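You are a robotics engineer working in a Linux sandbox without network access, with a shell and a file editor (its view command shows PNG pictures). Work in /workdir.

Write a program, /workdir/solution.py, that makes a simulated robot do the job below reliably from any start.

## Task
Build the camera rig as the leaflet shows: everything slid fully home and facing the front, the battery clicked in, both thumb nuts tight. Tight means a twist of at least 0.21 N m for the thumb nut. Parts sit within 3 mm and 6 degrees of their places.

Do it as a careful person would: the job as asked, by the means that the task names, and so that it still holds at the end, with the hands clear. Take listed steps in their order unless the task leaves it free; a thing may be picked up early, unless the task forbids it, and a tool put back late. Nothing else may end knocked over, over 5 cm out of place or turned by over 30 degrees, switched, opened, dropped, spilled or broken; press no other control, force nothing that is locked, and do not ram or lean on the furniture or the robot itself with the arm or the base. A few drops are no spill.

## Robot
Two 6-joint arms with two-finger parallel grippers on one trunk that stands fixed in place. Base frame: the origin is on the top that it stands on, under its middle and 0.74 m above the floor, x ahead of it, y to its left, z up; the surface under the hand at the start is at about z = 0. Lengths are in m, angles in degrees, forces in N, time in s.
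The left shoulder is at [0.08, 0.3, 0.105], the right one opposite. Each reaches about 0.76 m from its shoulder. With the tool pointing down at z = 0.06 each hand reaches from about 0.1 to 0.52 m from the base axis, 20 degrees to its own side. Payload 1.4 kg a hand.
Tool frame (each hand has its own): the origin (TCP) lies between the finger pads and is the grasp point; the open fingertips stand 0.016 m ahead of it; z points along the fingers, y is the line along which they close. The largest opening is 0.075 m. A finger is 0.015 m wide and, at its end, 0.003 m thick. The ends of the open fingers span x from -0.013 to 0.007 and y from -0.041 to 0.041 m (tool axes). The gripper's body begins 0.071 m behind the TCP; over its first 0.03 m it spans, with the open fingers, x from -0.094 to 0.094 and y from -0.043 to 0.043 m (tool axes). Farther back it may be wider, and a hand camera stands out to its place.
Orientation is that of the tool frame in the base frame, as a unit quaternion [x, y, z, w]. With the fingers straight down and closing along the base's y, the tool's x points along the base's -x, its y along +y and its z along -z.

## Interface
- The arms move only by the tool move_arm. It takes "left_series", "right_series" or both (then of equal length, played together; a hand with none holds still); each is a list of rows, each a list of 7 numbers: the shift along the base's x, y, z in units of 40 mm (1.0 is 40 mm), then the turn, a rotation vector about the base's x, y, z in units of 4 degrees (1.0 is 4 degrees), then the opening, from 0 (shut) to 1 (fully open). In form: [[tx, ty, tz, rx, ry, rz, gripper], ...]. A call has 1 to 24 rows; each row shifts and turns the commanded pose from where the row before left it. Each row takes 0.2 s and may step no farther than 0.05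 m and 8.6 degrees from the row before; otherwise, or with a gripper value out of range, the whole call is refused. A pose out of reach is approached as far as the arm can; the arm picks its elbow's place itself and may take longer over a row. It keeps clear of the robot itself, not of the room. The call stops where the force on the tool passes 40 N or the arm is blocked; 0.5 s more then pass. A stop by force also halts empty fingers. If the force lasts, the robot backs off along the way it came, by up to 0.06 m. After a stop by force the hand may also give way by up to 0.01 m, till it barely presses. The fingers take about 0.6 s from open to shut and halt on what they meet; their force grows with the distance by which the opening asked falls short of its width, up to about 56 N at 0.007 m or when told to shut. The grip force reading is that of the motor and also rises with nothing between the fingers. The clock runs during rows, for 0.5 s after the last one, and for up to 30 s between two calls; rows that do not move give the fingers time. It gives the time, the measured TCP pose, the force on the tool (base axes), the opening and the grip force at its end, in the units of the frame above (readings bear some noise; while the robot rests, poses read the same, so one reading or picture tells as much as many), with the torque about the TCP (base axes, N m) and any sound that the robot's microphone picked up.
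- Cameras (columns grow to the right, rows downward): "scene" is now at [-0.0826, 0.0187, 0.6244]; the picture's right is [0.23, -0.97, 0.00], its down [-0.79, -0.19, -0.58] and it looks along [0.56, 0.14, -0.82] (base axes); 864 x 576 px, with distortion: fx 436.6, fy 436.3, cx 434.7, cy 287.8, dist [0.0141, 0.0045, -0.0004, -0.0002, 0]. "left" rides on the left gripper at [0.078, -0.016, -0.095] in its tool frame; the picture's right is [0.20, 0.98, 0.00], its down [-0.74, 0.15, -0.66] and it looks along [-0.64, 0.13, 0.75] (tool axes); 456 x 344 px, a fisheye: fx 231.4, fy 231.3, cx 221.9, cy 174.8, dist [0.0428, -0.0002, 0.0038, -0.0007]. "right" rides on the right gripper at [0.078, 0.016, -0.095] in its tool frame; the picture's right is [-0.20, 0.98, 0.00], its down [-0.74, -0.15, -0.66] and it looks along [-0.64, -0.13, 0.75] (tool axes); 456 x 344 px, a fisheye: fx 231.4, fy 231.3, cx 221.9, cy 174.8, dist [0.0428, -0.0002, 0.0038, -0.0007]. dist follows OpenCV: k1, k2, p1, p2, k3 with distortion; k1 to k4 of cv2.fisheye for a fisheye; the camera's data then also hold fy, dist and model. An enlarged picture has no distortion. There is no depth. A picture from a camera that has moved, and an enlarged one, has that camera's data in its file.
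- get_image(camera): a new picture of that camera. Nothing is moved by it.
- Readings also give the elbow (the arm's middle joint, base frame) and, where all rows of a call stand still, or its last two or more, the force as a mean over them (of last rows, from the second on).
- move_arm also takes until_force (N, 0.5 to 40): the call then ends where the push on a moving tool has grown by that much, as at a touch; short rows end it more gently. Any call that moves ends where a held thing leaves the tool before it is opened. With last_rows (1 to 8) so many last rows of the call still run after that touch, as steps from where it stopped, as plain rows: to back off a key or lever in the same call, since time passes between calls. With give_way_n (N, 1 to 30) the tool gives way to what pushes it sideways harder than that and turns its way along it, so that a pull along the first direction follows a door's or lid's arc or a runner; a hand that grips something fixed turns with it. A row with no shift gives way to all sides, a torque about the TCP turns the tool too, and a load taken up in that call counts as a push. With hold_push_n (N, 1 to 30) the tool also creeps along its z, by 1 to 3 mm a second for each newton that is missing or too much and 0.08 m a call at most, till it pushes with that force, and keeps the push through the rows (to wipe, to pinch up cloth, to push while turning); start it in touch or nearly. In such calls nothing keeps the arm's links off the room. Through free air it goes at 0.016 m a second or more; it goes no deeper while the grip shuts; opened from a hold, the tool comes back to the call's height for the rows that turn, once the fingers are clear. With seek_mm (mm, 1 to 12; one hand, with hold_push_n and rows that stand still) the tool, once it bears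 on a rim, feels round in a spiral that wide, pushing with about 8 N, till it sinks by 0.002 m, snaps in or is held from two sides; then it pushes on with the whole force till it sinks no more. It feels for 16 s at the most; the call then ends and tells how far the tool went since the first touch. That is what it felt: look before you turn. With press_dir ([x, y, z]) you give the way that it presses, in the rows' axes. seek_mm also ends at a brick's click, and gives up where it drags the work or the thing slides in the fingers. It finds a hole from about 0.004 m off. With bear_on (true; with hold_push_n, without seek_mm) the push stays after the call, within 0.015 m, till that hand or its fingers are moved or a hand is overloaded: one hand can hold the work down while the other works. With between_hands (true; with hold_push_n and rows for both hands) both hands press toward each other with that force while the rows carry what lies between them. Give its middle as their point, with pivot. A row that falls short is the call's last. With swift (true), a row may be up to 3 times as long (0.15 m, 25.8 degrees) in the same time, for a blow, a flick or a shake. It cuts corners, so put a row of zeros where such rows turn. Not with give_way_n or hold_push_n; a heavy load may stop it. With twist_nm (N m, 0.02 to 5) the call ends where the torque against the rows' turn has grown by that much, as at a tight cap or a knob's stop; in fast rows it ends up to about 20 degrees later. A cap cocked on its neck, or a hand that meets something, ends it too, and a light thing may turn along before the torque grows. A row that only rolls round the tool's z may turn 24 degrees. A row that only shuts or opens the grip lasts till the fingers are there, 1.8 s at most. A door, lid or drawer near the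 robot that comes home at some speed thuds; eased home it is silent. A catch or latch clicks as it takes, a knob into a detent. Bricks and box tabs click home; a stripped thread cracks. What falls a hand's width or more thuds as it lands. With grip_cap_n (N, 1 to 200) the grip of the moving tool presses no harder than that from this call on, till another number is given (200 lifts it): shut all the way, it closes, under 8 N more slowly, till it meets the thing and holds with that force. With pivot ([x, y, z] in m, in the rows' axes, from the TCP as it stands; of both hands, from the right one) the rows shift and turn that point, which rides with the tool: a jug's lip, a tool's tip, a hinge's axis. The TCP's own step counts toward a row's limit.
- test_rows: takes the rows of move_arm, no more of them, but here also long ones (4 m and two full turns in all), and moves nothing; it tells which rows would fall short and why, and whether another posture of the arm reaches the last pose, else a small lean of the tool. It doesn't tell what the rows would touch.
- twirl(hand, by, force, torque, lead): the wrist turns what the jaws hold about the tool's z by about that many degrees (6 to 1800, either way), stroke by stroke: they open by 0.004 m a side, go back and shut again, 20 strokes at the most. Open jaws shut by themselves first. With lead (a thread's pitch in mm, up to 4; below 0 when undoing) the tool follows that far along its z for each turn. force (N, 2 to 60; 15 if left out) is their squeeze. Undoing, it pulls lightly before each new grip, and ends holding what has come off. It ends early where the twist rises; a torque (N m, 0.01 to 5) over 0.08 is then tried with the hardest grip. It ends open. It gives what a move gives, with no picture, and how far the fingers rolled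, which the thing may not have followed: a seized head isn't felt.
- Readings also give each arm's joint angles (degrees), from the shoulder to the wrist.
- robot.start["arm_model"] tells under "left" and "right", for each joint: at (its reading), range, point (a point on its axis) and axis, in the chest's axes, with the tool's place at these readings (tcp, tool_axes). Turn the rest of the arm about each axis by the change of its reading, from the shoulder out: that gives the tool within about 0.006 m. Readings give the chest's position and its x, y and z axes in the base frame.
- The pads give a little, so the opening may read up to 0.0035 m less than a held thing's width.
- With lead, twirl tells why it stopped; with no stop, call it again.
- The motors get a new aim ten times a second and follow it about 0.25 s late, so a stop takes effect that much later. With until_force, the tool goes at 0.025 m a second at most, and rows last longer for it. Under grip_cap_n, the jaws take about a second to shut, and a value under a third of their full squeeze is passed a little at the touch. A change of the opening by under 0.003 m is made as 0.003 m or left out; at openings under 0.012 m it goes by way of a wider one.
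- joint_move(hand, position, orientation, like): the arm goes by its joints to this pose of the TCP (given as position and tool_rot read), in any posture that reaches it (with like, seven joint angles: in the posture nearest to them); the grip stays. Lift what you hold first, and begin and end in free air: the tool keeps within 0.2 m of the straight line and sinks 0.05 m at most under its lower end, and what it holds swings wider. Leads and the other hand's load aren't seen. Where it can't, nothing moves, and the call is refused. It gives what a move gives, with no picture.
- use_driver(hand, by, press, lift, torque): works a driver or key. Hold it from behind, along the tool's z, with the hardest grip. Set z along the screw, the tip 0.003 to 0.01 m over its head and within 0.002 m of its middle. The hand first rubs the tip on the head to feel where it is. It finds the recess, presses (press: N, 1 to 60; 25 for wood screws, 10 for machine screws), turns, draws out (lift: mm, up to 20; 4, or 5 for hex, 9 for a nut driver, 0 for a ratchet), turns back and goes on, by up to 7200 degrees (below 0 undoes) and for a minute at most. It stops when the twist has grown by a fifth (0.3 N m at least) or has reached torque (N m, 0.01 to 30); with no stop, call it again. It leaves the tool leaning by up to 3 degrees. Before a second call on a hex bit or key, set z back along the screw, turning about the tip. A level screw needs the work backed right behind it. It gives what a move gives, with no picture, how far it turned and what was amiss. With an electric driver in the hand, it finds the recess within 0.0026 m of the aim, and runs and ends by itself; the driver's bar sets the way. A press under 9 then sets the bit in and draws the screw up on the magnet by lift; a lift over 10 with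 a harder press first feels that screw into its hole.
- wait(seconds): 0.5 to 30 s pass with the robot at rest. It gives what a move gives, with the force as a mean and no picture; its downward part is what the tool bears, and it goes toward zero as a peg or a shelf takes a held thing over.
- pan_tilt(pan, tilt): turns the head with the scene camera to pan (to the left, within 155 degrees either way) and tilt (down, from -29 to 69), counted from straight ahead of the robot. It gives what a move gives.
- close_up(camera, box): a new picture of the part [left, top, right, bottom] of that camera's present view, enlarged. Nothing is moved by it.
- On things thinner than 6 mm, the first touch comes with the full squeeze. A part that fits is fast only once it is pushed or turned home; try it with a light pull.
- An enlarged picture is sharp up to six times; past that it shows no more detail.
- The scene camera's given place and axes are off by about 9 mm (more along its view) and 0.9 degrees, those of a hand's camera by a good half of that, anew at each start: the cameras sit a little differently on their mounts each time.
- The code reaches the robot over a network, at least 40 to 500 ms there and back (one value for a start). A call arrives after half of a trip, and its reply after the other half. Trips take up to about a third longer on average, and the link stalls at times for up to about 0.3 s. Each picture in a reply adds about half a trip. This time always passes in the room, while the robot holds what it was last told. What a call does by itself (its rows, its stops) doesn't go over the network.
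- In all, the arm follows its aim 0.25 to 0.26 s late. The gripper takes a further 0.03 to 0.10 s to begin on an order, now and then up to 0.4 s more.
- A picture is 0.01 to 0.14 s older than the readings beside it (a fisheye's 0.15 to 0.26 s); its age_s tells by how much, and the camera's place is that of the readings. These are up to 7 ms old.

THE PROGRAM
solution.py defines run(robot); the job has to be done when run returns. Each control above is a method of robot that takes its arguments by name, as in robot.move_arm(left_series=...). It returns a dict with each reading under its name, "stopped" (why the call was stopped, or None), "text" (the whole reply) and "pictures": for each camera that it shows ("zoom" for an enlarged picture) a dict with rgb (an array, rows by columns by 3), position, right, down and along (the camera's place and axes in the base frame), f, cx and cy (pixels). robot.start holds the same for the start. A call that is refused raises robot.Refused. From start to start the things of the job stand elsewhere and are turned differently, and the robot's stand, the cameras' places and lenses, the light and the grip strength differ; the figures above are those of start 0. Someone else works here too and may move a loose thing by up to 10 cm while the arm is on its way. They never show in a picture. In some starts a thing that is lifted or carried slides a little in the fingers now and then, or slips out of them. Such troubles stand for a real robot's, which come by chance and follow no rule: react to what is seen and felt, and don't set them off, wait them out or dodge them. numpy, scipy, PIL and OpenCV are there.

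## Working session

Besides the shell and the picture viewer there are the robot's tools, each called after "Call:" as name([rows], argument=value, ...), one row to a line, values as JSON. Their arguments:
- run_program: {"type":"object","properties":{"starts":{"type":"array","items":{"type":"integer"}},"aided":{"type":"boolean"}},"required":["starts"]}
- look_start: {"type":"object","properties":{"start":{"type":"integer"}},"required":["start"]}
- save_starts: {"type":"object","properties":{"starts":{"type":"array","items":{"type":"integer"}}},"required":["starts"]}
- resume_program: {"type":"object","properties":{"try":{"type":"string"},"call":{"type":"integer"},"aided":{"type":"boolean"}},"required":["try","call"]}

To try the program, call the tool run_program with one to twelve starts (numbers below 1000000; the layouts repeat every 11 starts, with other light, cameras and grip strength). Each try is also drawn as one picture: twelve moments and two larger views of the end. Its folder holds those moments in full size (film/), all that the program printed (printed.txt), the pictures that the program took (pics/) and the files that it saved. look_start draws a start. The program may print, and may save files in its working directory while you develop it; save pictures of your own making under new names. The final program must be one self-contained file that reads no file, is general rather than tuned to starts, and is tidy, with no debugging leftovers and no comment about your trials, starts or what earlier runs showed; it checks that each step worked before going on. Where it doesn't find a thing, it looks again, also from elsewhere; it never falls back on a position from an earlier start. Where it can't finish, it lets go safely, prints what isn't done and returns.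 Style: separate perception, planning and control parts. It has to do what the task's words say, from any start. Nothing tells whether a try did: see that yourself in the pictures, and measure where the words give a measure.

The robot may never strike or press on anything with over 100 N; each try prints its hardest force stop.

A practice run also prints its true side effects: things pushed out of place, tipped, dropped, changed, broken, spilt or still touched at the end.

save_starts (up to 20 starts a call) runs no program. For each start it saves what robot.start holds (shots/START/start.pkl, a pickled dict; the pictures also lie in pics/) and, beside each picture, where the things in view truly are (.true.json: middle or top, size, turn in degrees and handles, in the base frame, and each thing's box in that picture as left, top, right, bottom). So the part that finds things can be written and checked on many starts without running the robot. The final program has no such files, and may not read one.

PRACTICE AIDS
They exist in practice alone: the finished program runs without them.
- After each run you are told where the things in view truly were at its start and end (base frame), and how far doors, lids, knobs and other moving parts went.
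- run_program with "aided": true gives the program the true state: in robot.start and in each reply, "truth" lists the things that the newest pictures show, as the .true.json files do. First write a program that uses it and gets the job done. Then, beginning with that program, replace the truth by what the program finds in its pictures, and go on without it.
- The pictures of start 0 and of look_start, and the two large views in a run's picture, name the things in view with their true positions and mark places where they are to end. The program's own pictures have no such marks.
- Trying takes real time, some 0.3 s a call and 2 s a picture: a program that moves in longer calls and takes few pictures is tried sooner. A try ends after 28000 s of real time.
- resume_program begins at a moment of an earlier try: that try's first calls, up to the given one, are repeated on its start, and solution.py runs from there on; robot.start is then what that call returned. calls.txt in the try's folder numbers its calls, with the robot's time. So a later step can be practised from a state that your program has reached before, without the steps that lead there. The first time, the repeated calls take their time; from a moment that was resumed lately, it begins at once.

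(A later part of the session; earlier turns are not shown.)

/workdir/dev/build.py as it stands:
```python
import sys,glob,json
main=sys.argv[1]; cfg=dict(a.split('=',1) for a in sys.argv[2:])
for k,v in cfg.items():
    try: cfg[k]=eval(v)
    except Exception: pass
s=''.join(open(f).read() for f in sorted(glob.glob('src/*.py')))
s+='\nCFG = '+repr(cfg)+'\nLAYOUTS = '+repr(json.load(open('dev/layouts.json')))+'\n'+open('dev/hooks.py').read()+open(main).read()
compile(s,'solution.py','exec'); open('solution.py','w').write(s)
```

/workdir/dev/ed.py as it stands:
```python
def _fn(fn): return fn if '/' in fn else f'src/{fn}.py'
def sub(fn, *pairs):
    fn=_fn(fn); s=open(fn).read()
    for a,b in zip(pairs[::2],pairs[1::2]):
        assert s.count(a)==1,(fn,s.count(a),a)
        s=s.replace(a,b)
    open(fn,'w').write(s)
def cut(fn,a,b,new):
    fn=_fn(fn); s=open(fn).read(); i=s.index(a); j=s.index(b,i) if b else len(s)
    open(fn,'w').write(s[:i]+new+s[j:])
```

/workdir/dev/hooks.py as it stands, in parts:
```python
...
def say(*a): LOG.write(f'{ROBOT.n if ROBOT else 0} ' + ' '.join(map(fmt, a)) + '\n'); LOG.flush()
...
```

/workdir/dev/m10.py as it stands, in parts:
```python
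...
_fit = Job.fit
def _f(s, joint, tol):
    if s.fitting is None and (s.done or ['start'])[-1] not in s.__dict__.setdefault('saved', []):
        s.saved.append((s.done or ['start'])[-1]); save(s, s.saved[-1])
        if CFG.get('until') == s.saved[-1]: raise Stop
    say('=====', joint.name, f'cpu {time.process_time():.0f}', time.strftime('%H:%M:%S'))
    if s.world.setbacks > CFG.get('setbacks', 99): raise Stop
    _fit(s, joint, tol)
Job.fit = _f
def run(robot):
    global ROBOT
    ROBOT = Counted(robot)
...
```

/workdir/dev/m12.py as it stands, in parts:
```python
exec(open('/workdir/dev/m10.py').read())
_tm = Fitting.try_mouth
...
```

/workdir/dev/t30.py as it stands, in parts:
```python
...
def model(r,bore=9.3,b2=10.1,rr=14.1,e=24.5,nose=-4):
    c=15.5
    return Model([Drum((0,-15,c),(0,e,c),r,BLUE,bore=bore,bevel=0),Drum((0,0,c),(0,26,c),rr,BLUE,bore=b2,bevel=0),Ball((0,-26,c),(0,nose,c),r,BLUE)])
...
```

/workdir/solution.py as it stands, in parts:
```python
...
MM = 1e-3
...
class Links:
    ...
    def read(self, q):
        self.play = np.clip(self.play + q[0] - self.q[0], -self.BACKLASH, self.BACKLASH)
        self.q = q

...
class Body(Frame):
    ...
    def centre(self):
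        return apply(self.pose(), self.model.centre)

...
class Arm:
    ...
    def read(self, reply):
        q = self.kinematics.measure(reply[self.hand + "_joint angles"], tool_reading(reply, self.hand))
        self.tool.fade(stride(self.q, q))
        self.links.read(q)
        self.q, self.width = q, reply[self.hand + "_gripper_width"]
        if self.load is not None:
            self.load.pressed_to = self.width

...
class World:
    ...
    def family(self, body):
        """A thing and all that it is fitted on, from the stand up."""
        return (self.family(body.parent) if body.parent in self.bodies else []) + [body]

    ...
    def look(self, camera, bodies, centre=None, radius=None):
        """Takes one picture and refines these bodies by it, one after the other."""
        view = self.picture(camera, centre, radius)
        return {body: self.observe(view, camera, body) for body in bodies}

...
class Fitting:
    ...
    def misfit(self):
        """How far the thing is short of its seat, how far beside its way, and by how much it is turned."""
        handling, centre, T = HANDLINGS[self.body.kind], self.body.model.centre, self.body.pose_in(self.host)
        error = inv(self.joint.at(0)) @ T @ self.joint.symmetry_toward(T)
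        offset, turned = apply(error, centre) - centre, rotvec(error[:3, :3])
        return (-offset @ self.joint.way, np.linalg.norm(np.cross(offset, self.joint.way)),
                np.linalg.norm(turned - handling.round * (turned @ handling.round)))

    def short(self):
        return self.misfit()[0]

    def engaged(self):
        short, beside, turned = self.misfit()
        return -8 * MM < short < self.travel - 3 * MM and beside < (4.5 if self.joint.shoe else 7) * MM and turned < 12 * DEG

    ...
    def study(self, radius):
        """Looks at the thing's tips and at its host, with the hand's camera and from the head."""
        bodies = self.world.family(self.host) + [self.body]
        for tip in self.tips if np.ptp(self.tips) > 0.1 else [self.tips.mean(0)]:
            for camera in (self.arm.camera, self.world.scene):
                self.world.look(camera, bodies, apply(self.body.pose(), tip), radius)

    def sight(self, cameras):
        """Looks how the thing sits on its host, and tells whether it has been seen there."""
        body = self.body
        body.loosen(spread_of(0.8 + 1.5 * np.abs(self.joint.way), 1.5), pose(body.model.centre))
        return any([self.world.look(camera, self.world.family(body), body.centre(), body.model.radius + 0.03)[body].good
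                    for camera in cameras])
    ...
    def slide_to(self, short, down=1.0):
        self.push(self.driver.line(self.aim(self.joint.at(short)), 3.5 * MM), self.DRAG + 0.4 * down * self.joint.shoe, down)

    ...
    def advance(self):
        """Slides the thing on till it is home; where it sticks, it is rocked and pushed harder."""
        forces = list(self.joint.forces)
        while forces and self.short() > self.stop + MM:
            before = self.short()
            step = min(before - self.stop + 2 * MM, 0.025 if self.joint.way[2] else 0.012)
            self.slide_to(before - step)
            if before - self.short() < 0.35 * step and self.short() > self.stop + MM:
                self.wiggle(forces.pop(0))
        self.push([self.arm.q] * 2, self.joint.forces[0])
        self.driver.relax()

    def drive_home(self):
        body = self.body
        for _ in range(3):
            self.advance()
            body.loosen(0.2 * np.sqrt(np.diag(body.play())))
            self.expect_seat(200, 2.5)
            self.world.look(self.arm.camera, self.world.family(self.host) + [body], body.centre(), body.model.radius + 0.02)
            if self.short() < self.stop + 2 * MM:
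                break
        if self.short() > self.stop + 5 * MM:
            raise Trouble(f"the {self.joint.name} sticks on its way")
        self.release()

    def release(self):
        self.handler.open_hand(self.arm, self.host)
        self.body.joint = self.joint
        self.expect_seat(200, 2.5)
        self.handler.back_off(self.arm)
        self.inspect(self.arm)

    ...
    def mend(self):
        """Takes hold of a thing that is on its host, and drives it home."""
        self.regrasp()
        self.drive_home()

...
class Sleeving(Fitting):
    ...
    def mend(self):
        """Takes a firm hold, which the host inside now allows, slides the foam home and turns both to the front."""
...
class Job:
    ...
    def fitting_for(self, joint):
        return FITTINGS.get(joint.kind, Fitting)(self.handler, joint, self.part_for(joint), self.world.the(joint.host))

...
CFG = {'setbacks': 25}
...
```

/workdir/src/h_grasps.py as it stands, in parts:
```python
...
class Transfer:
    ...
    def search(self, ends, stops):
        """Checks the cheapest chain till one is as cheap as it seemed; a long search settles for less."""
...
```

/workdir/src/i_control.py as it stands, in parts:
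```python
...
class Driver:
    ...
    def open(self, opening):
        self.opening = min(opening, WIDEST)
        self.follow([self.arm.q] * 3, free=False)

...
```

View /workdir/out/a.png

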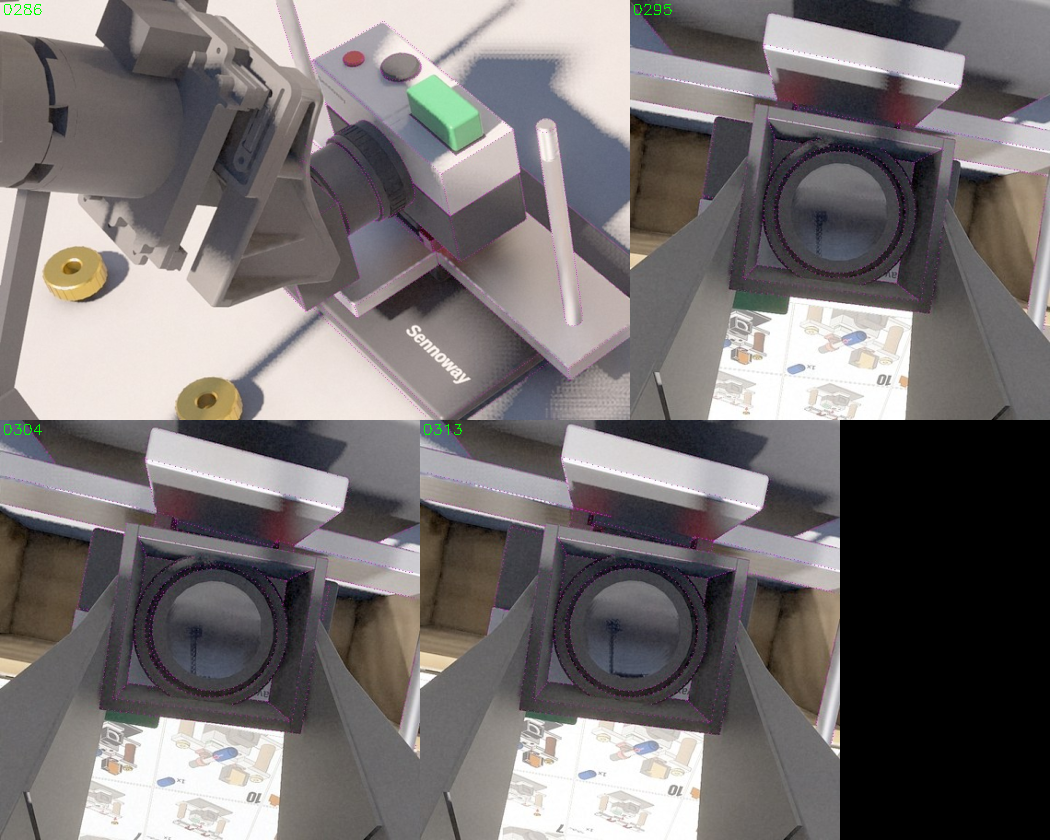

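```bash
cd /workdir; sed -n '/^993 TROUBLE/,/===== filter/p' runs/085_start164/log.txt | cut -c1-140 | grep -vE "^\S+\s+(see|trials) " | head -90; sed -n '/^112 TROUBLE/,/===== battery/p' runs/085_start155/log.txt | cut -c1-140 | grep -vE "^\S+\s+(see|trials) " | head -30
```

```text
993 TROUBLE the microphone has slipped
993 ===== microphone cpu 127 19:24:55
996   go_to_lookout 40 left [0.17 0.09 0.2 ]
998   recall microphone False
999   accept microphone  cert 16 [ 0.2  -0.04  0.02]
999   search left missing [] cpu 138
1003   go_to_lookout 37 right [ 0.19 -0.08  0.19]
1005   bear_out microphone ok
1005   plan_leg microphone r(0, 6.4, 34)3deg cost 5.2 PASS
1008   accept microphone  cert 16 [ 0.2  -0.04  0.02]
1008   overlook True
1013   reach [1.1 -0.1 -0.3 -0.0 -0.1 -0.2]
1014   seize 25.6/27 54.5
1018   check_load [0.4 -0.0 0.1 0.3 1.2 0.2]
1023   check_load [-1.2 0.1 1.9 -0.1 -1.2 -0.3]
1031   reach [-0.7 -0.4 0.5 0.0 -0.1 -0.3]
1032   seize 16.7/18.2 55.2
1040   check_load [-0.3 0.0 -0.4 0.5 0.1 -0.0]
1044   check_load [-0.1 0.0 -0.8 0.3 -0.4 0.2]
1050   approach [[-1.3, -24.3, 3.6]] doubt [0.3 0.4 0.3 0.2 0.3 0.3]
1051   home_in 0.85
1053   slide_to     short 18.0 beside 3.8 turn 0.9 [-1. -9.  1.]
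1053   goes_in 0 True [[-3.9, -18.2, 0.2]] [-1. -9.  1.] w 16.7
1054   slide_to     short 10.5 beside 6.9 turn 0.9 [ -1. -15.   4.]
1055   slide_to     short 3.5 beside 10.4 turn 1.2 [ -1. -16.   4.]
1056   slide_to     short 3.2 beside 10.5 turn 1.3 [ -2. -16.   5.]
1057   wiggle 2.5 short 3.8 beside 11.4 turn 1.6 [-1. -3.  1.] w 16.7
1058   slide_to     short 2.1 beside 11.0 turn 1.5 [ -1. -15.   5.]
1059   wiggle 3.5 short 2.6 beside 12.4 turn 2.0 [-1. -2.  0.] w 16.7
1060   slide_to     short 2.3 beside 11.1 turn 1.8 [ -1. -14.   4.]
1061   wiggle 4 short 2.4 beside 12.3 turn 2.4 [-2. -2.  1.] w 16.7
1063   advance short 2.6 beside 12.1 turn 2.4
1065   slide_to     short 3.2 beside 8.5 turn 2.1 [ -2. -12.   4.]
1066   slide_to     short 3.2 beside 8.4 turn 2.0 [ -1. -13.   1.]
1067   wiggle 2.5 short 9.3 beside 6.5 turn 1.8 [-1. -8. -1.] w 16.7
1068   slide_to     short 4.5 beside 7.8 turn 1.9 [  0. -15.   2.]
1069   slide_to     short 4.2 beside 7.9 turn 2.1 [ -1. -15.   3.]
1070   wiggle 3.5 short 9.7 beside 6.2 turn 1.6 [ -2. -10.  -1.] w 16.7
1071   slide_to     short 4.2 beside 7.9 turn 1.9 [ -1. -15.   3.]
1072   slide_to     short 3.0 beside 8.0 turn 1.9 [  0. -14.   1.]
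1073   wiggle 4 short 8.2 beside 6.4 turn 1.8 [ -1. -11.   0.] w 16.7
1075   advance short 11.7 beside 6.6 turn 2.0
1077   slide_to     short 10.2 beside 6.6 turn 1.7 [ -1. -15.   2.]
1077 TROUBLE a pose is out of the left arm's reach
1077 ===== microphone cpu 151 19:28:15
1078 TROUBLE a pose is out of the left arm's reach
1078 ===== microphone cpu 151 19:28:17
1087   check_load [-1.9 0.0 0.3 0.1 -26.1 1.5]
1095 TROUBLE the microphone does not stand as it was put down
1095 ===== microphone cpu 153 19:28:44
1096   go_to_lookout 40 left [0.14 0.05 0.22]
1098   recall microphone False
1099   accept microphone  cert 16 [ 0.22 -0.02  0.02]
1099   search left missing [] cpu 157
1104   go_to_lookout 40 right [ 0.2  -0.06  0.18]
1106   bear_out microphone ok
1106   plan_leg microphone r(0, 6.4, 34)4deg cost 4.1 put [ 0.15 -0.05]
1110   accept microphone  cert 16 [ 0.22 -0.02  0.02]
1110   overlook True
1117   reach [0.2 1.2 -0.3 0.1 0.1 -0.1]
1118   seize 25.6/27 54.9
1120   check_load [-0.5 -0.0 0.2 -0.9 0.1 0.3]
1123   check_load [-0.5 -0.0 0.2 -1.0 0.2 0.3]
1131   plan_leg microphone l(0, 6.4, 34)40deg cost 1.4 seat
1138   accept microphone  cert 16 [ 0.15 -0.04  0.02]
1138   overlook True
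1143   reach [0.6 -0.3 -0.3 -0.1 -0.0 -0.3]
1144   seize 25.6/27 54.9
1146   check_load [1.3 0.1 0.7 -0.2 0.1 0.4]
1149   check_load [1.2 0.2 0.9 -0.2 0.1 0.3]
1155   approach [[0.3, -24.0, 5.7]] doubt [0.3 0.4 0.3 0.2 0.3 0.2]
1156   home_in 0.58
1158   slide_to     short 13.6 beside 0.4 turn 0.3 [-1. -4. -1.]
1158   goes_in 0 True [[-0.4, -13.5, -0.2]] [-1. -4. -1.] w 25.6
1159   slide_to     short 1.5 beside 0.4 turn 0.4 [-0. -5. -1.]
1160   slide_to     short 1.1 beside 0.5 turn 0.5 [-0. -6. -2.]
1161   wiggle 2.5 short 0.4 beside 1.5 turn 0.8 [-0. -2.  2.] w 25.6
1163   advance short 1.1 beside 1.4 turn 0.8
1168   sight microphone True short 0.9 beside 0.0 turn 0.7
1168 SAVED microphone
1168 ===== filter cpu 163 19:30:20
112 TROUBLE the camera has slipped
112 ===== camera cpu 57 18:48:48
114   go_to_lookout 40 left [0.43 0.37 0.21]
116   recall camera False
117   accept camera  cert 16 [0.45 0.34 0.04]
117   search left missing [] cpu 70
119   go_to_lookout 40 left [0.42 0.29 0.19]
121   bear_out camera ok
121   plan_leg camera l(-38, 16, 60)10deg cost 5.7 put [ 0.15 -0.1 ]
125   accept camera  cert 16 [0.45 0.33 0.03]
125   overlook False
125   plan_leg camera l(-38, 16, 60)22deg cost 5.0 seat
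128   accept camera  cert 16 [0.45 0.34 0.04]
128   overlook True
128 TROUBLE a pose is out of the left arm's reach
128 ===== camera cpu 74 18:49:46
128   plan_leg camera l(-38, 16, 60)20deg cost 5.5 put [ 0.15 -0.1 ]
133   go_to_lookout 40 left [0.36 0.34 0.19]
134   accept camera  cert 16 [0.45 0.34 0.04]
134   overlook True
141   reach [-0.4 0.1 -1.0 -0.2 -0.1 -0.1]
142   seize 39.9/40 59.9
144   check_load [-1.1 -0.0 0.2 -0.1 0.7 -0.3]
148   check_load [-1.0 -0.1 0.1 -0.0 0.7 -0.2]
156   plan_leg camera r(0, -15, 39.5)50deg cost 1.2 seat
163   accept camera  cert 16 [ 0.15 -0.1   0.04]
163   overlook True
168   reach [0.2 -0.1 -0.3 0.1 0.2 0.1]
169   seize 43.0/44.2 60.5
171   check_load [0.8 -0.1 -0.5 -0.3 0.1 -0.3]
```

```bash
cd /workdir; python3 - <<'E'
import glob,re,collections
A=collections.defaultdict(list)
for f in sorted(glob.glob('runs/0[78]*/log.txt')):
    cur=None
    for l in open(f):
        m=re.match(r'\d+ ===== (.*?) cpu',l)
        if m: cur=m[1]
        m=re.search(r'(slide_to|wiggle \S+|advance)\s+short (\S+) beside (\S+) turn (\S+)',l)
        if m and float(m[3])>4: A[(cur,f[5:17],)].append(m[1][0]+m[3])
for k,v in A.items(): print(k,' '.join(v[:14]))
E
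```

```text
('right grip', '073_start130') w4.2
('battery', '073_start131') w7.0 a5.6
('right grip', '078_start132') w5.7 w5.1
('battery', '078_start134') w4.8
('right grip', '078_start134') w5.3 w6.0
('top bar', '078_start134') w4.3
('right grip', '078_start136') w5.1
('battery', '078_start137') w4.9
('battery', '078_start140') w5.3
('top bar', '078_start140') w4.5
('right grip', '078_start141') w4.7 w6.9
('battery', '078_start142') w4.8
('windshield', '078_start142') s4.1
('right grip', '084_start143') w4.9 w4.4
('battery', '084_start145') w5.0
('battery', '084_start147') w4.8
('left grip', '084_start148') w4.2 w5.2
('battery', '084_start149') w4.7
('right grip', '084_start152') w4.2 w5.6
('battery', '084_start153') w6.4 a4.9
('left grip', '084_start154') a4.8
('right grip', '084_start154') w4.5 w5.3 w4.5 w5.6 w4.8 w5.9 w4.7
('battery', '085_start155') w6.2 a5.3
('left grip', '085_start155') w4.9
('battery', '085_start156') w5.3
('battery', '085_start161') w4.1
('right grip', '085_start161') s11.1 w14.5 s15.3 w15.2 s15.5 w15.3 a15.6 s17.0 w16.8 s16.7 w16.9 s16.6 w16.7 a16.9
('windshield', '085_start161') s4.6
('battery', '085_start162') w6.0 a5.1
('left grip', '085_start162') w4.1 w5.6
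('windshield', '085_start162') s4.1
('battery', '085_start164') w6.5 a5.3
('right grip', '085_start164') w4.1
('microphone', '085_start164') s6.9 s10.4 s10.5 w11.4 s11.0 w12.4 s11.1 w12.3 a12.1 s8.5 s8.4 w6.5 s7.8 s7.9
('right grip', '085_start165') w4.8
```

```bash
cd /workdir; cat > /tmp/e4.py <<'E'
exec(open('dev/ed.py').read())
sub('j_skills','''            self.slide_to(before - step)
            if before''','''            self.slide_to(before - step)
            if self.misfit()[1] > 7 * MM:
                break
            if before''')
sub('j_skills','''        """Slides the thing on till it is home; where it sticks, it is rocked and pushed harder."""''',
'''        """Slides the thing on till it is home or leaves its way; where it sticks, it is rocked and pushed harder."""''')
sub('j_skills','''            self.world.look(self.arm.camera, self.world.family(self.host) + [body], body.centre(), body.model.radius + 0.02)
            if self.short() < self.stop + 2 * MM:
                break
        if self.short() > self.stop + 5 * MM:
''','''            for camera in (self.arm.camera, self.world.scene):
                self.world.look(camera, self.world.family(self.host) + [body], body.centre(), body.model.radius + 0.02)
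                if self.engaged() and self.short() < self.stop + 2 * MM:
                    return self.release()
            if not self.engaged():
                break
        if not self.engaged() or self.short() > self.stop + 5 * MM:
''')
sub('dev/m10.py','''    _fit(s, joint, tol)
''','''    _fit(s, joint, tol)
    if joint.kind == 'windshield' and CFG.get('mend') and not s.__dict__.get('mended'):
        s.mended = True; say('FORCED MEND'); s.fitting = s.fitting_for(joint); s.fitting.mend(); s.fitting = None
''')
E
python3 /tmp/e4.py; python3 dev/build.py dev/m10.py setbacks=25 mend=1; python3 -c "import ast;ast.parse(open('solution.py').read())"; grep -n "spy(" dev/hooks.py | cut -c1-110; timeout 400 python3 dev/t42.py 3 0.01 0,5,9 2>&1 | grep -v plan_leg | cut -c1-220
```

```text
26:def spy(cls, name, after):
38:for _c in (Fitting, Shoeing): spy(_c, 'goes_in', lambda r, s, a: (a, r, tiperr(s), frc(s), f'w {s.arm.width
39:spy(Fitting, 'approach', lambda r, s: (tiperr(s), 'doubt', np.sqrt(np.diag(s.body.doubt(s.host)))))
40:spy(Fitting, 'wiggle', lambda r, s, *a: (float(a[0]), mis(s), frc(s), f'w {s.arm.width/MM:.1f}'))
41:spy(Fitting, 'slide_to', lambda r, s, *a: ('   ', mis(s), frc(s)))
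42:spy(Fitting, 'advance', lambda r, s: (mis(s),))
43:spy(Sleeving, 'sight', lambda r, s, c: (s.joint.name, r, mis(s), f'askew {s.askew()/MM:.1f}'))
44:spy(Fitting, 'sight', lambda r, s, c: (s.joint.name, r, mis(s)))
45:spy(Fitting, 'has_shifted', lambda r, s: (r,) if r else None)
46:spy(Fitting, 'regrasp', lambda r, s, *a: (mis(s), f'w {s.arm.width/MM:.1f}'))
47:spy(Screwing, 'twist', lambda r, s, a: (f'{r:.2f} h {s.short()/MM:.1f} w {s.arm.width/MM:.1f}',))
48:spy(Driver, 'home_in', lambda r, s, g, o, m, *t: (f'{m()/MM:.2f}',))
49:spy(Handler, 'reach', lambda r, s, b, h, *a: (pose_twist(inv(b.pose() @ h.tool()) @ h.arm.tool.pose()),))
50:spy(Handler, 'seize', lambda r, s, b, h, *a: None if b.joint else (f'{h.arm.width/MM:.1f}/{h.grasp.pinch.wi
51:spy(Handler, 'check_load', lambda r, s, a: (pose_twist(inv(a.load.grasp.pads()) @ inv(a.load.local) @ pose(
56:spy(None, 'plan_leg', lambda r, *a: (describe(r),))
57:spy(None, 'plan_stroke', lambda r, *a: (r and (r[0].hand, round(np.arccos(-r[1].tool[2, 2]) / DEG), 6 * len
63:spy(Driver, 'has_lost_load', lambda r, s, look: ('ALARM', r, f'w {s.arm.width/MM:.1f}') if look else None)
64:spy(World, 'look_at_load', lambda r, s, a: None if r else ('NOT SEEN',))
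108:spy(World, 'best_sighting', _seen)
112:spy(World, 'best_sighting', _dump)
113:spy(Finder, 'bear_out', lambda r, s, c, b: (b.kind, 'lost' if b.astray else 'ok' if b.found_from is None e
140:spy(Finder, 'trials', _trials)
141:spy(Finder, 'accept', lambda r, s, t, rv: (t.body.kind, off(t.body.kind, t.body.pose()), f'cert {t.body.ce
142:spy(Finder, 'recall', lambda r, s, c, b: (b.kind, not b.astray))
143:spy(Finder, 'search', lambda r, s, c, *a: (c.name, 'missing', [b.kind for b in s.world.missing()], f'cpu {
144:spy(World, 'lose', lambda r, s, b: (b.kind,))
145:spy(Scout, 'go_to_lookout', lambda r, s, l: (len(l), r and r.hand, r and r.tool.pose()[:3, 3]))
146:spy(Scout, 'overlook', lambda r, s, b, h: (r,))
147:spy(Scout, 'calibrate', lambda r, s, a: (a.hand, np.round(a.links.errors[:6] / DEG, 1).tolist()))
169:spy(Driver, 'bear_down', lambda r, s, f, p: (s.arm.hand, f, (s.arm.q / DEG).round().tolist(), s.heard))
177:spy(Fitting, 'push', lambda r, s, *a: (peek(s),) if CFG.get('peek') else None)
178:spy(Sleeving, 'move_in', lambda r, s, *a: (tiperr(s), frc(s), f'w {s.arm.width/MM:.1f}'))
179:spy(Sleeving, 'study', lambda r, s, *a: (tiperr(s), np.sqrt(np.diag(s.body.doubt(s.host)))[:3] ))
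180:spy(Driver, 'close_to', lambda r, s, o: (f'{o/MM:.1f} -> {s.arm.width/MM:.1f}',))
L0 cal8 d[-5.  6.] stand [0.43 0.02] 13s
L5 cal0 d[ 9. -7.] stand [0.44 0.29] 8s
    windshield [ 0.49 -0.11  0.02]: windshield r(0, -2, 15.5)5deg cost 5.7 seat
L9 cal7 d[4. 8.] stand [0.4 0.1] 12s
```

Call:
run_program(starts=[167,168,169,170,171,172,173,174,175,176,177,178])

```text
start 167: the program ran to its end; ended at 2359 s after 1082 calls; force stops 1, the hardest at 40 N; side effects: none; picture: runs/086_start167/film.png
truly, at the start (base frame, m): rig stand middle [0.484, 0.168, 0.082], turned -136.0 degrees; compact camera middle [0.674, 0.258, 0.035], turned -133.0 degrees; lens hood middle [0.695, 0.393, 0.025], turned -16.0 degrees; wooden grip middle [0.749, 0.328, 0.048], turned 103.0 degrees; wooden grip middle [0.354, -0.066, 0.048], turned 129.0 degrees; top bar middle [0.357, 0.458, 0.009], turned 8.0 degrees; camera light middle [0.322, -0.178, 0.03], turned 55.0 degrees; colour filter middle [0.336, 0.025, 0.034], turned -167.0 degrees; shotgun microphone middle [0.26, 0.101, 0.024], turned 151.0 degrees; foam windshield middle [0.205, -0.097, 0.015], turned -175.0 degrees; camera battery middle [0.581, 0.338, 0.008], turned 73.0 degrees; thumb nut middle [0.465, 0.344, 0.008], turned -112.0 degrees; thumb nut middle [0.384, 0.261, 0.008], turned -61.0 degrees; filter holder middle [0.336, 0.024, 0.011], turned -167.0 degrees; rig leaflet middle [0.646, -0.01, 0.273], turned -135.0 degrees
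truly, at the end (base frame, m): rig stand middle [0.484, 0.169, 0.082], turned -136.0 degrees; compact camera middle [0.475, 0.177, 0.075], turned -136.0 degrees; lens hood middle [0.45, 0.203, 0.079], turned -136.0 degrees; wooden grip middle [0.562, 0.238, 0.087], turned 63.0 degrees; wooden grip middle [0.412, 0.092, 0.087], turned 96.0 degrees; top bar middle [0.479, 0.173, 0.144], turned -136.0 degrees; camera light middle [0.518, 0.197, 0.177], turned -139.0 degrees; colour filter middle [0.514, 0.203, 0.195], turned -139.0 degrees; shotgun microphone middle [0.451, 0.138, 0.171], turned -136.0 degrees; foam windshield middle [0.431, 0.158, 0.18], turned -136.0 degrees; camera battery middle [0.467, 0.145, 0.104], turned 44.0 degrees; thumb nut middle [0.562, 0.238, 0.154], turned -97.0 degrees; thumb nut middle [0.412, 0.092, 0.154], turned -89.0 degrees
Setback: the hood is not where it was.
The rig is built.

start 168: the program ran to its end; ended at 1997 s after 1123 calls; force stops 1, the hardest at 40 N; side effects: none; picture: runs/086_start168/film.png
truly, at the start (base frame, m): rig stand middle [0.455, 0.049, 0.082], turned -136.0 degrees; compact camera middle [0.61, 0.232, 0.035], turned -101.0 degrees; lens hood middle [0.729, 0.278, 0.025], turned -5.0 degrees; wooden grip middle [0.819, 0.283, 0.048], turned 62.0 degrees; wooden grip middle [0.272, -0.206, 0.048], turned 15.0 degrees; top bar middle [0.356, 0.287, 0.009], turned 74.0 degrees; camera light middle [0.177, -0.149, 0.03], turned 114.0 degrees; colour filter middle [0.231, -0.03, 0.034], turned -109.0 degrees; shotgun microphone middle [0.232, 0.108, 0.024], turned 37.0 degrees; foam windshield middle [0.135, -0.009, 0.015], turned 165.0 degrees; camera battery middle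 [0.483, 0.233, 0.022], turned -111.0 degrees; thumb nut middle [0.429, 0.18, 0.008], turned -147.0 degrees; thumb nut middle [0.296, 0.044, 0.008], turned 104.0 degrees; filter holder middle [0.231, -0.03, 0.011], turned -109.0 degrees; rig leaflet middle [0.611, -0.116, 0.273], turned -135.0 degrees
truly, at the end (base frame, m): rig stand middle [0.455, 0.052, 0.082], turned -139.0 degrees; compact camera middle [0.447, 0.061, 0.075], turned -139.0 degrees; lens hood middle [0.424, 0.089, 0.079], turned -139.0 degrees; wooden grip middle [0.538, 0.118, 0.087], turned 71.0 degrees; wooden grip middle [0.379, -0.02, 0.087], turned 67.0 degrees; top bar middle [0.452, 0.057, 0.144], turned -139.0 degrees; camera light middle [0.493, 0.079, 0.177], turned -139.0 degrees; colour filter middle [0.488, 0.085, 0.195], turned -139.0 degrees; shotgun microphone middle [0.422, 0.024, 0.171], turned -141.0 degrees; foam windshield middle [0.404, 0.045, 0.18], turned -141.0 degrees; camera battery middle [0.437, 0.03, 0.104], turned -139.0 degrees; thumb nut middle [0.538, 0.117, 0.154], turned 151.0 degrees; thumb nut middle [0.379, -0.02, 0.154], turned 130.0 degrees
Setback: no grasp takes the grip to its seat.
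Setback: the light sticks on its way.
Setback: the light sticks on its way.
The rig is built.

start 169: the program ran to its end; ended at 1997 s after 1062 calls; force stops 1, the hardest at 40 N; side effects: none; picture: runs/086_start169/film.png
truly, at the start (base frame, m): rig stand middle [0.432, 0.2, 0.082], turned -134.0 degrees; compact camera middle [0.617, 0.34, 0.035], turned -119.0 degrees; lens hood middle [0.425, 0.496, 0.025], turned 114.0 degrees; wooden grip middle [0.736, 0.306, 0.048], turned -111.0 degrees; wooden grip middle [0.176, 0.167, 0.048], turned 128.0 degrees; top bar middle [0.24, 0.41, 0.009], turned -180.0 degrees; camera light middle [0.239, -0.104, 0.03], turned 117.0 degrees; colour filter middle [0.255, 0.081, 0.034], turned -149.0 degrees; shotgun microphone middle [0.379, -0.191, 0.024], turned -177.0 degrees; foam windshield middle [0.198, 0.001, 0.015], turned 136.0 degrees; camera battery middle [0.491, 0.397, 0.008], turned 104.0 degrees; thumb nut middle [0.363, 0.296, 0.008], turned -140.0 degrees; thumb nut middle [0.277, 0.192, 0.008], turned -134.0 degrees; rig leaflet middle [0.611, 0.026, 0.273], turned -135.0 degrees; filter holder middle [0.255, 0.081, 0.011], turned -149.0 degrees
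truly, at the end (base frame, m): rig stand middle [0.431, 0.2, 0.082], turned -134.0 degrees; compact camera middle [0.423, 0.209, 0.075], turned -134.0 degrees; lens hood middle [0.397, 0.234, 0.079], turned -134.0 degrees; wooden grip middle [0.508, 0.272, 0.087], turned -129.0 degrees; wooden grip middle [0.362, 0.121, 0.087], turned 86.0 degrees; top bar middle [0.427, 0.205, 0.144], turned -134.0 degrees; camera light middle [0.466, 0.23, 0.177], turned -134.0 degrees; colour filter middle [0.46, 0.235, 0.195], turned -134.0 degrees; shotgun microphone middle [0.4, 0.17, 0.171], turned -137.0 degrees; foam windshield middle [0.381, 0.191, 0.18], turned -137.0 degrees; camera battery middle [0.416, 0.177, 0.104], turned 46.0 degrees; thumb nut middle [0.508, 0.272, 0.154], turned -165.0 degrees; thumb nut middle [0.362, 0.122, 0.154], turned 102.0 degrees
The rig is built.

start 170: the program ran to its end; ended at 1843 s after 1052 calls; force stops 1, the hardest at 40 N; side effects: none; picture: runs/086_start170/film.png
truly, at the start (base frame, m): rig stand middle [0.427, 0.301, 0.082], turned -89.0 degrees; compact camera middle [0.453, 0.545, 0.035], turned -3.0 degrees; lens hood middle [0.278, 0.607, 0.025], turned -20.0 degrees; wooden grip middle [0.181, 0.18, 0.048], turned 27.0 degrees; top bar middle [0.202, 0.373, 0.009], turned -82.0 degrees; camera light middle [0.465, 0.039, 0.03], turned 14.0 degrees; colour filter middle [0.382, 0.075, 0.034], turned -85.0 degrees; shotgun microphone middle [0.317, 0.048, 0.024], turned 13.0 degrees; foam windshield middle [0.483, -0.107, 0.015], turned 158.0 degrees; camera battery middle [0.356, 0.533, 0.008], turned 6.0 degrees; thumb nut middle [0.411, 0.463, 0.008], turned -126.0 degrees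; thumb nut middle [0.292, 0.268, 0.008], turned 46.0 degrees; filter holder middle [0.382, 0.075, 0.011], turned -85.0 degrees
truly, at the end (base frame, m): rig stand middle [0.426, 0.301, 0.082], turned -90.0 degrees; compact camera middle [0.414, 0.301, 0.075], turned -90.0 degrees; lens hood middle [0.378, 0.301, 0.079], turned -90.0 degrees; wooden grip middle [0.432, 0.197, 0.087], turned -72.0 degrees; wooden grip middle [0.431, 0.407, 0.087], turned 126.0 degrees; top bar middle [0.42, 0.301, 0.144], turned -89.0 degrees; camera light middle [0.43, 0.347, 0.177], turned -89.0 degrees; colour filter middle [0.423, 0.347, 0.195], turned -89.0 degrees; shotgun microphone middle [0.426, 0.257, 0.171], turned -90.0 degrees; foam windshield middle [0.396, 0.257, 0.18], turned 90.0 degrees; camera battery middle [0.431, 0.273, 0.104], turned 90.0 degrees; thumb nut middle [0.431, 0.406, 0.154], turned -25.0 degrees; thumb nut middle [0.432, 0.196, 0.154], turned -164.0 degrees
Setback: the windshield does not sit as it should.
The rig is built.

start 171: the program ran to its end; ended at 2229 s after 1062 calls; force stops 0; side effects: none; picture: runs/086_start171/film.png
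truly, at the start (base frame, m): rig stand middle [0.407, 0.159, 0.082], turned -135.0 degrees; compact camera middle [0.553, 0.317, 0.035], turned -166.0 degrees; lens hood middle [0.528, 0.456, 0.025], turned 108.0 degrees; wooden grip middle [0.693, 0.392, 0.048], turned 50.0 degrees; wooden grip middle [0.16, -0.058, 0.048], turned 81.0 degrees; top bar middle [0.268, 0.426, 0.009], turned -127.0 degrees; camera light middle [0.09, -0.102, 0.03], turned -56.0 degrees; colour filter middle [0.243, 0.019, 0.034], turned -123.0 degrees; shotgun microphone middle [0.264, -0.097, 0.024], turned -170.0 degrees; foam windshield middle [0.105, 0.153, 0.015], turned -17.0 degrees; camera battery middle [0.422, 0.411, 0.008], turned 123.0 degrees; thumb nut middle [0.343, 0.273, 0.008], turned -114.0 degrees; thumb nut middle [0.245, 0.145, 0.008], turned -112.0 degrees; filter holder middle [0.243, 0.019, 0.011], turned -123.0 degrees; rig leaflet middle [0.575, -0.01, 0.273], turned -135.0 degrees
truly, at the end (base frame, m): rig stand middle [0.406, 0.161, 0.082], turned -136.0 degrees; compact camera middle [0.398, 0.169, 0.075], turned -136.0 degrees; lens hood middle [0.373, 0.195, 0.079], turned -136.0 degrees; wooden grip middle [0.485, 0.23, 0.087], turned -42.0 degrees; wooden grip middle [0.334, 0.085, 0.087], turned 174.0 degrees; top bar middle [0.402, 0.166, 0.144], turned -136.0 degrees; camera light middle [0.441, 0.19, 0.177], turned -137.0 degrees; colour filter middle [0.437, 0.196, 0.195], turned -137.0 degrees; shotgun microphone middle [0.373, 0.132, 0.171], turned -136.0 degrees; foam windshield middle [0.349, 0.156, 0.18], turned -136.0 degrees; camera battery middle [0.389, 0.138, 0.104], turned 44.0 degrees; thumb nut middle [0.485, 0.23, 0.154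], turned 159.0 degrees; thumb nut middle [0.334, 0.085, 0.154], turned 125.0 degrees
Setback: the windshield is not where it was.
Setback: the windshield does not sit as it should.
Setback: the windshield does not sit as it should.
Setback: the windshield does not sit as it should.
Not done: windshield.

start 172: the program ran to its end; ended at 1833 s after 982 calls; force stops 0; side effects: none; picture: runs/086_start172/film.png
truly, at the start (base frame, m): rig stand middle [0.537, 0.11, 0.082], turned -142.0 degrees; compact camera middle [0.647, 0.291, 0.035], turned -131.0 degrees; lens hood middle [0.745, 0.374, 0.025], turned 4.0 degrees; wooden grip middle [0.626, 0.391, 0.048], turned -84.0 degrees; wooden grip middle [0.371, -0.278, 0.048], turned 128.0 degrees; top bar middle [0.341, 0.271, 0.009], turned 31.0 degrees; camera light middle [0.129, -0.133, 0.03], turned 24.0 degrees; colour filter middle [0.369, -0.058, 0.034], turned -116.0 degrees; shotgun microphone middle [0.271, -0.132, 0.024], turned -129.0 degrees; foam windshield middle [0.21, 0.102, 0.015], turned -19.0 degrees; camera battery middle [0.558, 0.358, 0.008], turned -6.0 degrees; thumb nut middle [0.459, 0.246, 0.008], turned -62.0 degrees; thumb nut middle [0.389, 0.138, 0.008], turned 114.0 degrees; filter holder middle [0.369, -0.058, 0.011], turned -116.0 degrees; rig leaflet middle [0.681, -0.045, 0.273], turned -135.0 degrees
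truly, at the end (base frame, m): rig stand middle [0.537, 0.111, 0.082], turned -142.0 degrees; compact camera middle [0.529, 0.12, 0.075], turned -142.0 degrees; lens hood middle [0.507, 0.148, 0.079], turned -142.0 degrees; wooden grip middle [0.622, 0.172, 0.087], turned -164.0 degrees; wooden grip middle [0.457, 0.042, 0.087], turned -173.0 degrees; top bar middle [0.533, 0.115, 0.144], turned -142.0 degrees; camera light middle [0.574, 0.136, 0.177], turned -142.0 degrees; colour filter middle [0.57, 0.141, 0.195], turned -142.0 degrees; shotgun microphone middle [0.501, 0.084, 0.171], turned -143.0 degrees; foam windshield middle [0.484, 0.106, 0.18], turned -143.0 degrees; camera battery middle [0.518, 0.089, 0.104], turned 38.0 degrees; thumb nut middle [0.622, 0.171, 0.154], turned -55.0 degrees; thumb nut middle [0.457, 0.042, 0.154], turned 145.0 degrees
Setback: the left arm has met something.
The rig is built.

start 173: the program ran to its end; ended at 1780 s after 966 calls; force stops 0; side effects: none; picture: runs/086_start173/film.png
truly, at the start (base frame, m): rig stand middle [0.446, -0.181, 0.082], turned -40.0 degrees; compact camera middle [0.28, -0.008, 0.035], turned -20.0 degrees; lens hood middle [0.126, 0.071, 0.025], turned -43.0 degrees; wooden grip middle [0.107, -0.121, 0.048], turned 58.0 degrees; wooden grip middle [0.609, -0.248, 0.048], turned -140.0 degrees; top bar middle [0.233, -0.294, 0.009], turned -51.0 degrees; camera light middle [0.717, -0.523, 0.03], turned 125.0 degrees; colour filter middle [0.602, -0.354, 0.034], turned -58.0 degrees; shotgun microphone middle [0.642, -0.46, 0.024], turned -108.0 degrees; foam windshield middle [0.359, -0.436, 0.015], turned 124.0 degrees; camera battery middle [0.229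, -0.11, 0.008], turned -20.0 degrees; thumb nut middle [0.324, -0.251, 0.008], turned -9.0 degrees; thumb nut middle [0.423, -0.349, 0.008], turned -30.0 degrees; rig leaflet middle [0.611, -0.029, 0.273], turned -45.0 degrees
truly, at the end (base frame, m): rig stand middle [0.446, -0.18, 0.082], turned -40.0 degrees; compact camera middle [0.438, -0.189, 0.075], turned -40.0 degrees; lens hood middle [0.415, -0.217, 0.079], turned -40.0 degrees; wooden grip middle [0.368, -0.109, 0.087], turned -60.0 degrees; wooden grip middle [0.53, -0.244, 0.087], turned 169.0 degrees; top bar middle [0.441, -0.185, 0.144], turned -40.0 degrees; camera light middle [0.413, -0.149, 0.177], turned -40.0 degrees; colour filter middle [0.409, -0.154, 0.195], turned -40.0 degrees; shotgun microphone middle [0.479, -0.211, 0.171], turned -39.0 degrees; foam windshield middle [0.462, -0.232, 0.18], turned -39.0 degrees; camera battery middle [0.47, -0.194, 0.104], turned 140.0 degrees; thumb nut middle [0.369, -0.109, 0.154], turned -65.0 degrees; thumb nut middle [0.529, -0.244, 0.154], turned -52.0 degrees
Setback: the nut is not where it was.
The rig is built.

start 174: the program ran to its end; ended at 1916 s after 995 calls; force stops 1, the hardest at 40 N; side effects: none; picture: runs/086_start174/film.png
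truly, at the start (base frame, m): rig stand middle [0.397, 0.092, 0.082], turned -133.0 degrees; compact camera middle [0.572, 0.258, 0.035], turned -150.0 degrees; lens hood middle [0.717, 0.306, 0.025], turned -55.0 degrees; wooden grip middle [0.711, 0.232, 0.048], turned 6.0 degrees; wooden grip middle [0.217, -0.159, 0.048], turned 76.0 degrees; top bar middle [0.298, 0.388, 0.009], turned -136.0 degrees; camera light middle [0.116, -0.125, 0.03], turned -169.0 degrees; colour filter middle [0.216, -0.034, 0.034], turned -131.0 degrees; shotgun microphone middle [0.021, -0.186, 0.024], turned 134.0 degrees; foam windshield middle [0.208, 0.216, 0.015], turned -60.0 degrees; camera battery middle [0.351, 0.227, 0.022], turned -129.0 degrees; thumb nut middle [0.389, 0.302, 0.008], turned -10.0 degrees; thumb nut middle [0.246, 0.135, 0.008], turned -4.0 degrees; filter holder middle [0.216, -0.034, 0.011], turned -131.0 degrees; rig leaflet middle [0.575, -0.08, 0.273], turned -135.0 degrees
truly, at the end (base frame, m): rig stand middle [0.397, 0.092, 0.082], turned -134.0 degrees; compact camera middle [0.389, 0.101, 0.075], turned -134.0 degrees; lens hood middle [0.363, 0.126, 0.079], turned -134.0 degrees; wooden grip middle [0.474, 0.164, 0.087], turned 58.0 degrees; wooden grip middle [0.328, 0.012, 0.087], turned 2.0 degrees; top bar middle [0.393, 0.097, 0.144], turned -133.0 degrees; camera light middle [0.431, 0.122, 0.177], turned -133.0 degrees; colour filter middle [0.426, 0.127, 0.195], turned -133.0 degrees; shotgun microphone middle [0.366, 0.06, 0.171], turned -134.0 degrees; foam windshield middle [0.346, 0.08, 0.18], turned -134.0 degrees; camera battery middle [0.382, 0.069, 0.104], turned -134.0 degrees; thumb nut middle [0.473, 0.165, 0.154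], turned -44.0 degrees; thumb nut middle [0.329, 0.013, 0.154], turned -15.0 degrees
Setback: the fingers do not get to the microphone.
Setback: the fingers do not get to the microphone.
The rig is built.

start 175: the program ran to its end; ended at 1946 s after 1025 calls; force stops 1, the hardest at 40 N; side effects: none; picture: runs/086_start175/film.png
truly, at the start (base frame, m): rig stand middle [0.434, 0.051, 0.082], turned -135.0 degrees; compact camera middle [0.622, 0.208, 0.035], turned 98.0 degrees; lens hood middle [0.594, 0.375, 0.025], turned -90.0 degrees; wooden grip middle [0.669, 0.323, 0.048], turned -17.0 degrees; wooden grip middle [0.13, -0.126, 0.048], turned 172.0 degrees; top bar middle [0.288, 0.246, 0.009], turned -123.0 degrees; camera light middle [0.352, -0.315, 0.03], turned 88.0 degrees; colour filter middle [0.284, -0.068, 0.034], turned -125.0 degrees; shotgun microphone middle [0.29, -0.175, 0.024], turned -71.0 degrees; foam windshield middle [0.151, 0.074, 0.015], turned 152.0 degrees; camera battery middle [0.52, 0.337, 0.008], turned -171.0 degrees; thumb nut middle [0.42, 0.217, 0.008], turned 100.0 degrees; thumb nut middle [0.275, 0.084, 0.008], turned -160.0 degrees; filter holder middle [0.284, -0.068, 0.011], turned -125.0 degrees; rig leaflet middle [0.611, -0.116, 0.273], turned -135.0 degrees
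truly, at the end (base frame, m): rig stand middle [0.434, 0.05, 0.082], turned -135.0 degrees; compact camera middle [0.426, 0.059, 0.075], turned -135.0 degrees; lens hood middle [0.401, 0.084, 0.079], turned -135.0 degrees; wooden grip middle [0.513, 0.121, 0.087], turned -49.0 degrees; wooden grip middle [0.363, -0.027, 0.087], turned -142.0 degrees; top bar middle [0.43, 0.054, 0.144], turned -136.0 degrees; camera light middle [0.469, 0.079, 0.177], turned -135.0 degrees; colour filter middle [0.464, 0.084, 0.195], turned -135.0 degrees; shotgun microphone middle [0.401, 0.018, 0.171], turned -136.0 degrees; foam windshield middle [0.381, 0.038, 0.18], turned -136.0 degrees; camera battery middle [0.418, 0.027, 0.104], turned 45.0 degrees; thumb nut middle [0.512, 0.121, 0.154], turned 141.0 degrees; thumb nut middle [0.363, -0.027, 0.154], turned 74.0 degrees
The rig is built.

start 176: the program ran to its end; ended at 2479 s after 1285 calls; force stops 1, the hardest at 40 N; side effects: none; picture: runs/086_start176/film.png
truly, at the start (base frame, m): rig stand middle [0.434, 0.018, 0.082], turned -137.0 degrees; compact camera middle [0.584, 0.206, 0.035], turned 171.0 degrees; lens hood middle [0.675, 0.124, 0.025], turned -105.0 degrees; wooden grip middle [0.452, 0.317, 0.048], turned -145.0 degrees; wooden grip middle [0.341, -0.185, 0.048], turned -126.0 degrees; top bar middle [0.207, 0.221, 0.009], turned -118.0 degrees; camera light middle [0.25, -0.198, 0.03], turned 55.0 degrees; colour filter middle [0.278, 0.066, 0.034], turned -164.0 degrees; shotgun microphone middle [0.19, -0.059, 0.024], turned 45.0 degrees; foam windshield middle [0.115, 0.043, 0.015], turned 119.0 degrees; camera battery middle [0.435, 0.208, 0.022], turned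 -126.0 degrees; thumb nut middle [0.359, 0.131, 0.008], turned -115.0 degrees; thumb nut middle [0.284, -0.093, 0.008], turned 44.0 degrees; filter holder middle [0.278, 0.066, 0.011], turned -164.0 degrees; rig leaflet middle [0.575, -0.151, 0.273], turned -135.0 degrees
truly, at the end (base frame, m): rig stand middle [0.438, 0.017, 0.082], turned -140.0 degrees; compact camera middle [0.43, 0.027, 0.075], turned -141.0 degrees; lens hood middle [0.407, 0.055, 0.079], turned -141.0 degrees; wooden grip middle [0.521, 0.081, 0.087], turned -110.0 degrees; wooden grip middle [0.361, -0.054, 0.087], turned -93.0 degrees; top bar middle [0.435, 0.022, 0.144], turned -140.0 degrees; camera light middle [0.476, 0.044, 0.177], turned -140.0 degrees; colour filter middle [0.472, 0.049, 0.195], turned -140.0 degrees; shotgun microphone middle [0.404, -0.011, 0.171], turned -140.0 degrees; foam windshield middle [0.386, 0.011, 0.18], turned -141.0 degrees; camera battery middle [0.419, -0.004, 0.104], turned -141.0 degrees; thumb nut middle [0.521, 0.082, 0.154], turned -70.0 degrees; thumb nut middle [0.361, -0.055, 0.154], turned -5.0 degrees
Setback: the left arm was stopped: stopped in row 17 (left hand): the arm was blocked; the commanded pose is now the measured one.
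Setback: the bar has slipped.
Setback: the microphone has slipped.
Setback: the microphone has moved too far in the fingers.
Setback: the microphone does not stand as it was put down.
The rig is built.

start 177: the program ran to its end; ended at 2193 s after 1125 calls; force stops 0; side effects: none; picture: runs/086_start177/film.png
truly, at the start (base frame, m): rig stand middle [0.434, 0.107, 0.082], turned -89.0 degrees; compact camera middle [0.443, 0.304, 0.035], turned -90.0 degrees; lens hood middle [0.281, 0.376, 0.025], turned -179.0 degrees; wooden grip middle [0.364, 0.281, 0.048], turned 25.0 degrees; wooden grip middle [0.341, -0.148, 0.048], turned 138.0 degrees; top bar middle [0.178, 0.175, 0.009], turned 81.0 degrees; camera light middle [0.272, 0.057, 0.03], turned 13.0 degrees; colour filter middle [0.482, -0.116, 0.034], turned -58.0 degrees; shotgun microphone middle [0.647, -0.177, 0.024], turned 125.0 degrees; foam windshield middle [0.257, -0.21, 0.015], turned -166.0 degrees; camera battery middle [0.283, 0.26, 0.008], turned -106.0 degrees; thumb nut middle [0.309, 0.121, 0.008], turned 74.0 degrees; thumb nut middle [0.281, -0.037, 0.008], turned -3.0 degrees; filter holder middle [0.482, -0.116, 0.011], turned -58.0 degrees; rig leaflet middle [0.664, 0.1, 0.273], turned -90.0 degrees
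truly, at the end (base frame, m): rig stand middle [0.434, 0.107, 0.082], turned -89.0 degrees; compact camera middle [0.422, 0.107, 0.075], turned -89.0 degrees; lens hood middle [0.386, 0.106, 0.079], turned -89.0 degrees; wooden grip middle [0.437, 0.212, 0.087], turned 1.0 degrees; wooden grip middle [0.441, 0.002, 0.087], turned -134.0 degrees; top bar middle [0.428, 0.108, 0.144], turned -90.0 degrees; camera light middle [0.437, 0.152, 0.177], turned -89.0 degrees; colour filter middle [0.431, 0.152, 0.195], turned -89.0 degrees; shotgun microphone middle [0.434, 0.062, 0.171], turned -90.0 degrees; foam windshield middle [0.405, 0.062, 0.18], turned -90.0 degrees; camera battery middle [0.44, 0.079, 0.104], turned 91.0 degrees; thumb nut middle [0.437, 0.212, 0.154], turned 170.0 degrees; thumb nut middle [0.44, 0.002, 0.154], turned 9.0 degrees
Setback: the nut has slipped.
Setback: the nut is not where it was.
The rig is built.

start 178: the program ran to its end; ended at 1966 s after 1000 calls; force stops 1, the hardest at 40 N; side effects: none; picture: runs/086_start178/film.png
truly, at the start (base frame, m): rig stand middle [0.484, 0.168, 0.082], turned -136.0 degrees; compact camera middle [0.674, 0.258, 0.035], turned -133.0 degrees; lens hood middle [0.695, 0.393, 0.025], turned -16.0 degrees; wooden grip middle [0.749, 0.328, 0.048], turned 103.0 degrees; wooden grip middle [0.354, -0.066, 0.048], turned 129.0 degrees; top bar middle [0.357, 0.458, 0.009], turned 8.0 degrees; camera light middle [0.322, -0.178, 0.03], turned 55.0 degrees; colour filter middle [0.336, 0.025, 0.034], turned -167.0 degrees; shotgun microphone middle [0.26, 0.101, 0.024], turned 151.0 degrees; foam windshield middle [0.205, -0.097, 0.015], turned -175.0 degrees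; camera battery middle [0.581, 0.338, 0.008], turned 73.0 degrees; thumb nut middle [0.465, 0.344, 0.008], turned -112.0 degrees; thumb nut middle [0.384, 0.261, 0.008], turned -61.0 degrees; filter holder middle [0.336, 0.024, 0.011], turned -167.0 degrees; rig leaflet middle [0.646, -0.01, 0.273], turned -135.0 degrees
truly, at the end (base frame, m): rig stand middle [0.483, 0.169, 0.082], turned -136.0 degrees; compact camera middle [0.475, 0.178, 0.075], turned -138.0 degrees; lens hood middle [0.451, 0.205, 0.079], turned -138.0 degrees; wooden grip middle [0.562, 0.238, 0.087], turned 63.0 degrees; wooden grip middle [0.41, 0.093, 0.087], turned -166.0 degrees; top bar middle [0.478, 0.173, 0.144], turned -136.0 degrees; camera light middle [0.518, 0.198, 0.177], turned -137.0 degrees; colour filter middle [0.513, 0.202, 0.195], turned -137.0 degrees; shotgun microphone middle [0.449, 0.138, 0.171], turned -137.0 degrees; foam windshield middle [0.43, 0.159, 0.18], turned -137.0 degrees; camera battery middle [0.466, 0.147, 0.104], turned 42.0 degrees; thumb nut middle [0.563, 0.238, 0.154], turned -91.0 degrees; thumb nut middle [0.411, 0.093, 0.154], turned -90.0 degrees
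The rig is built.
```

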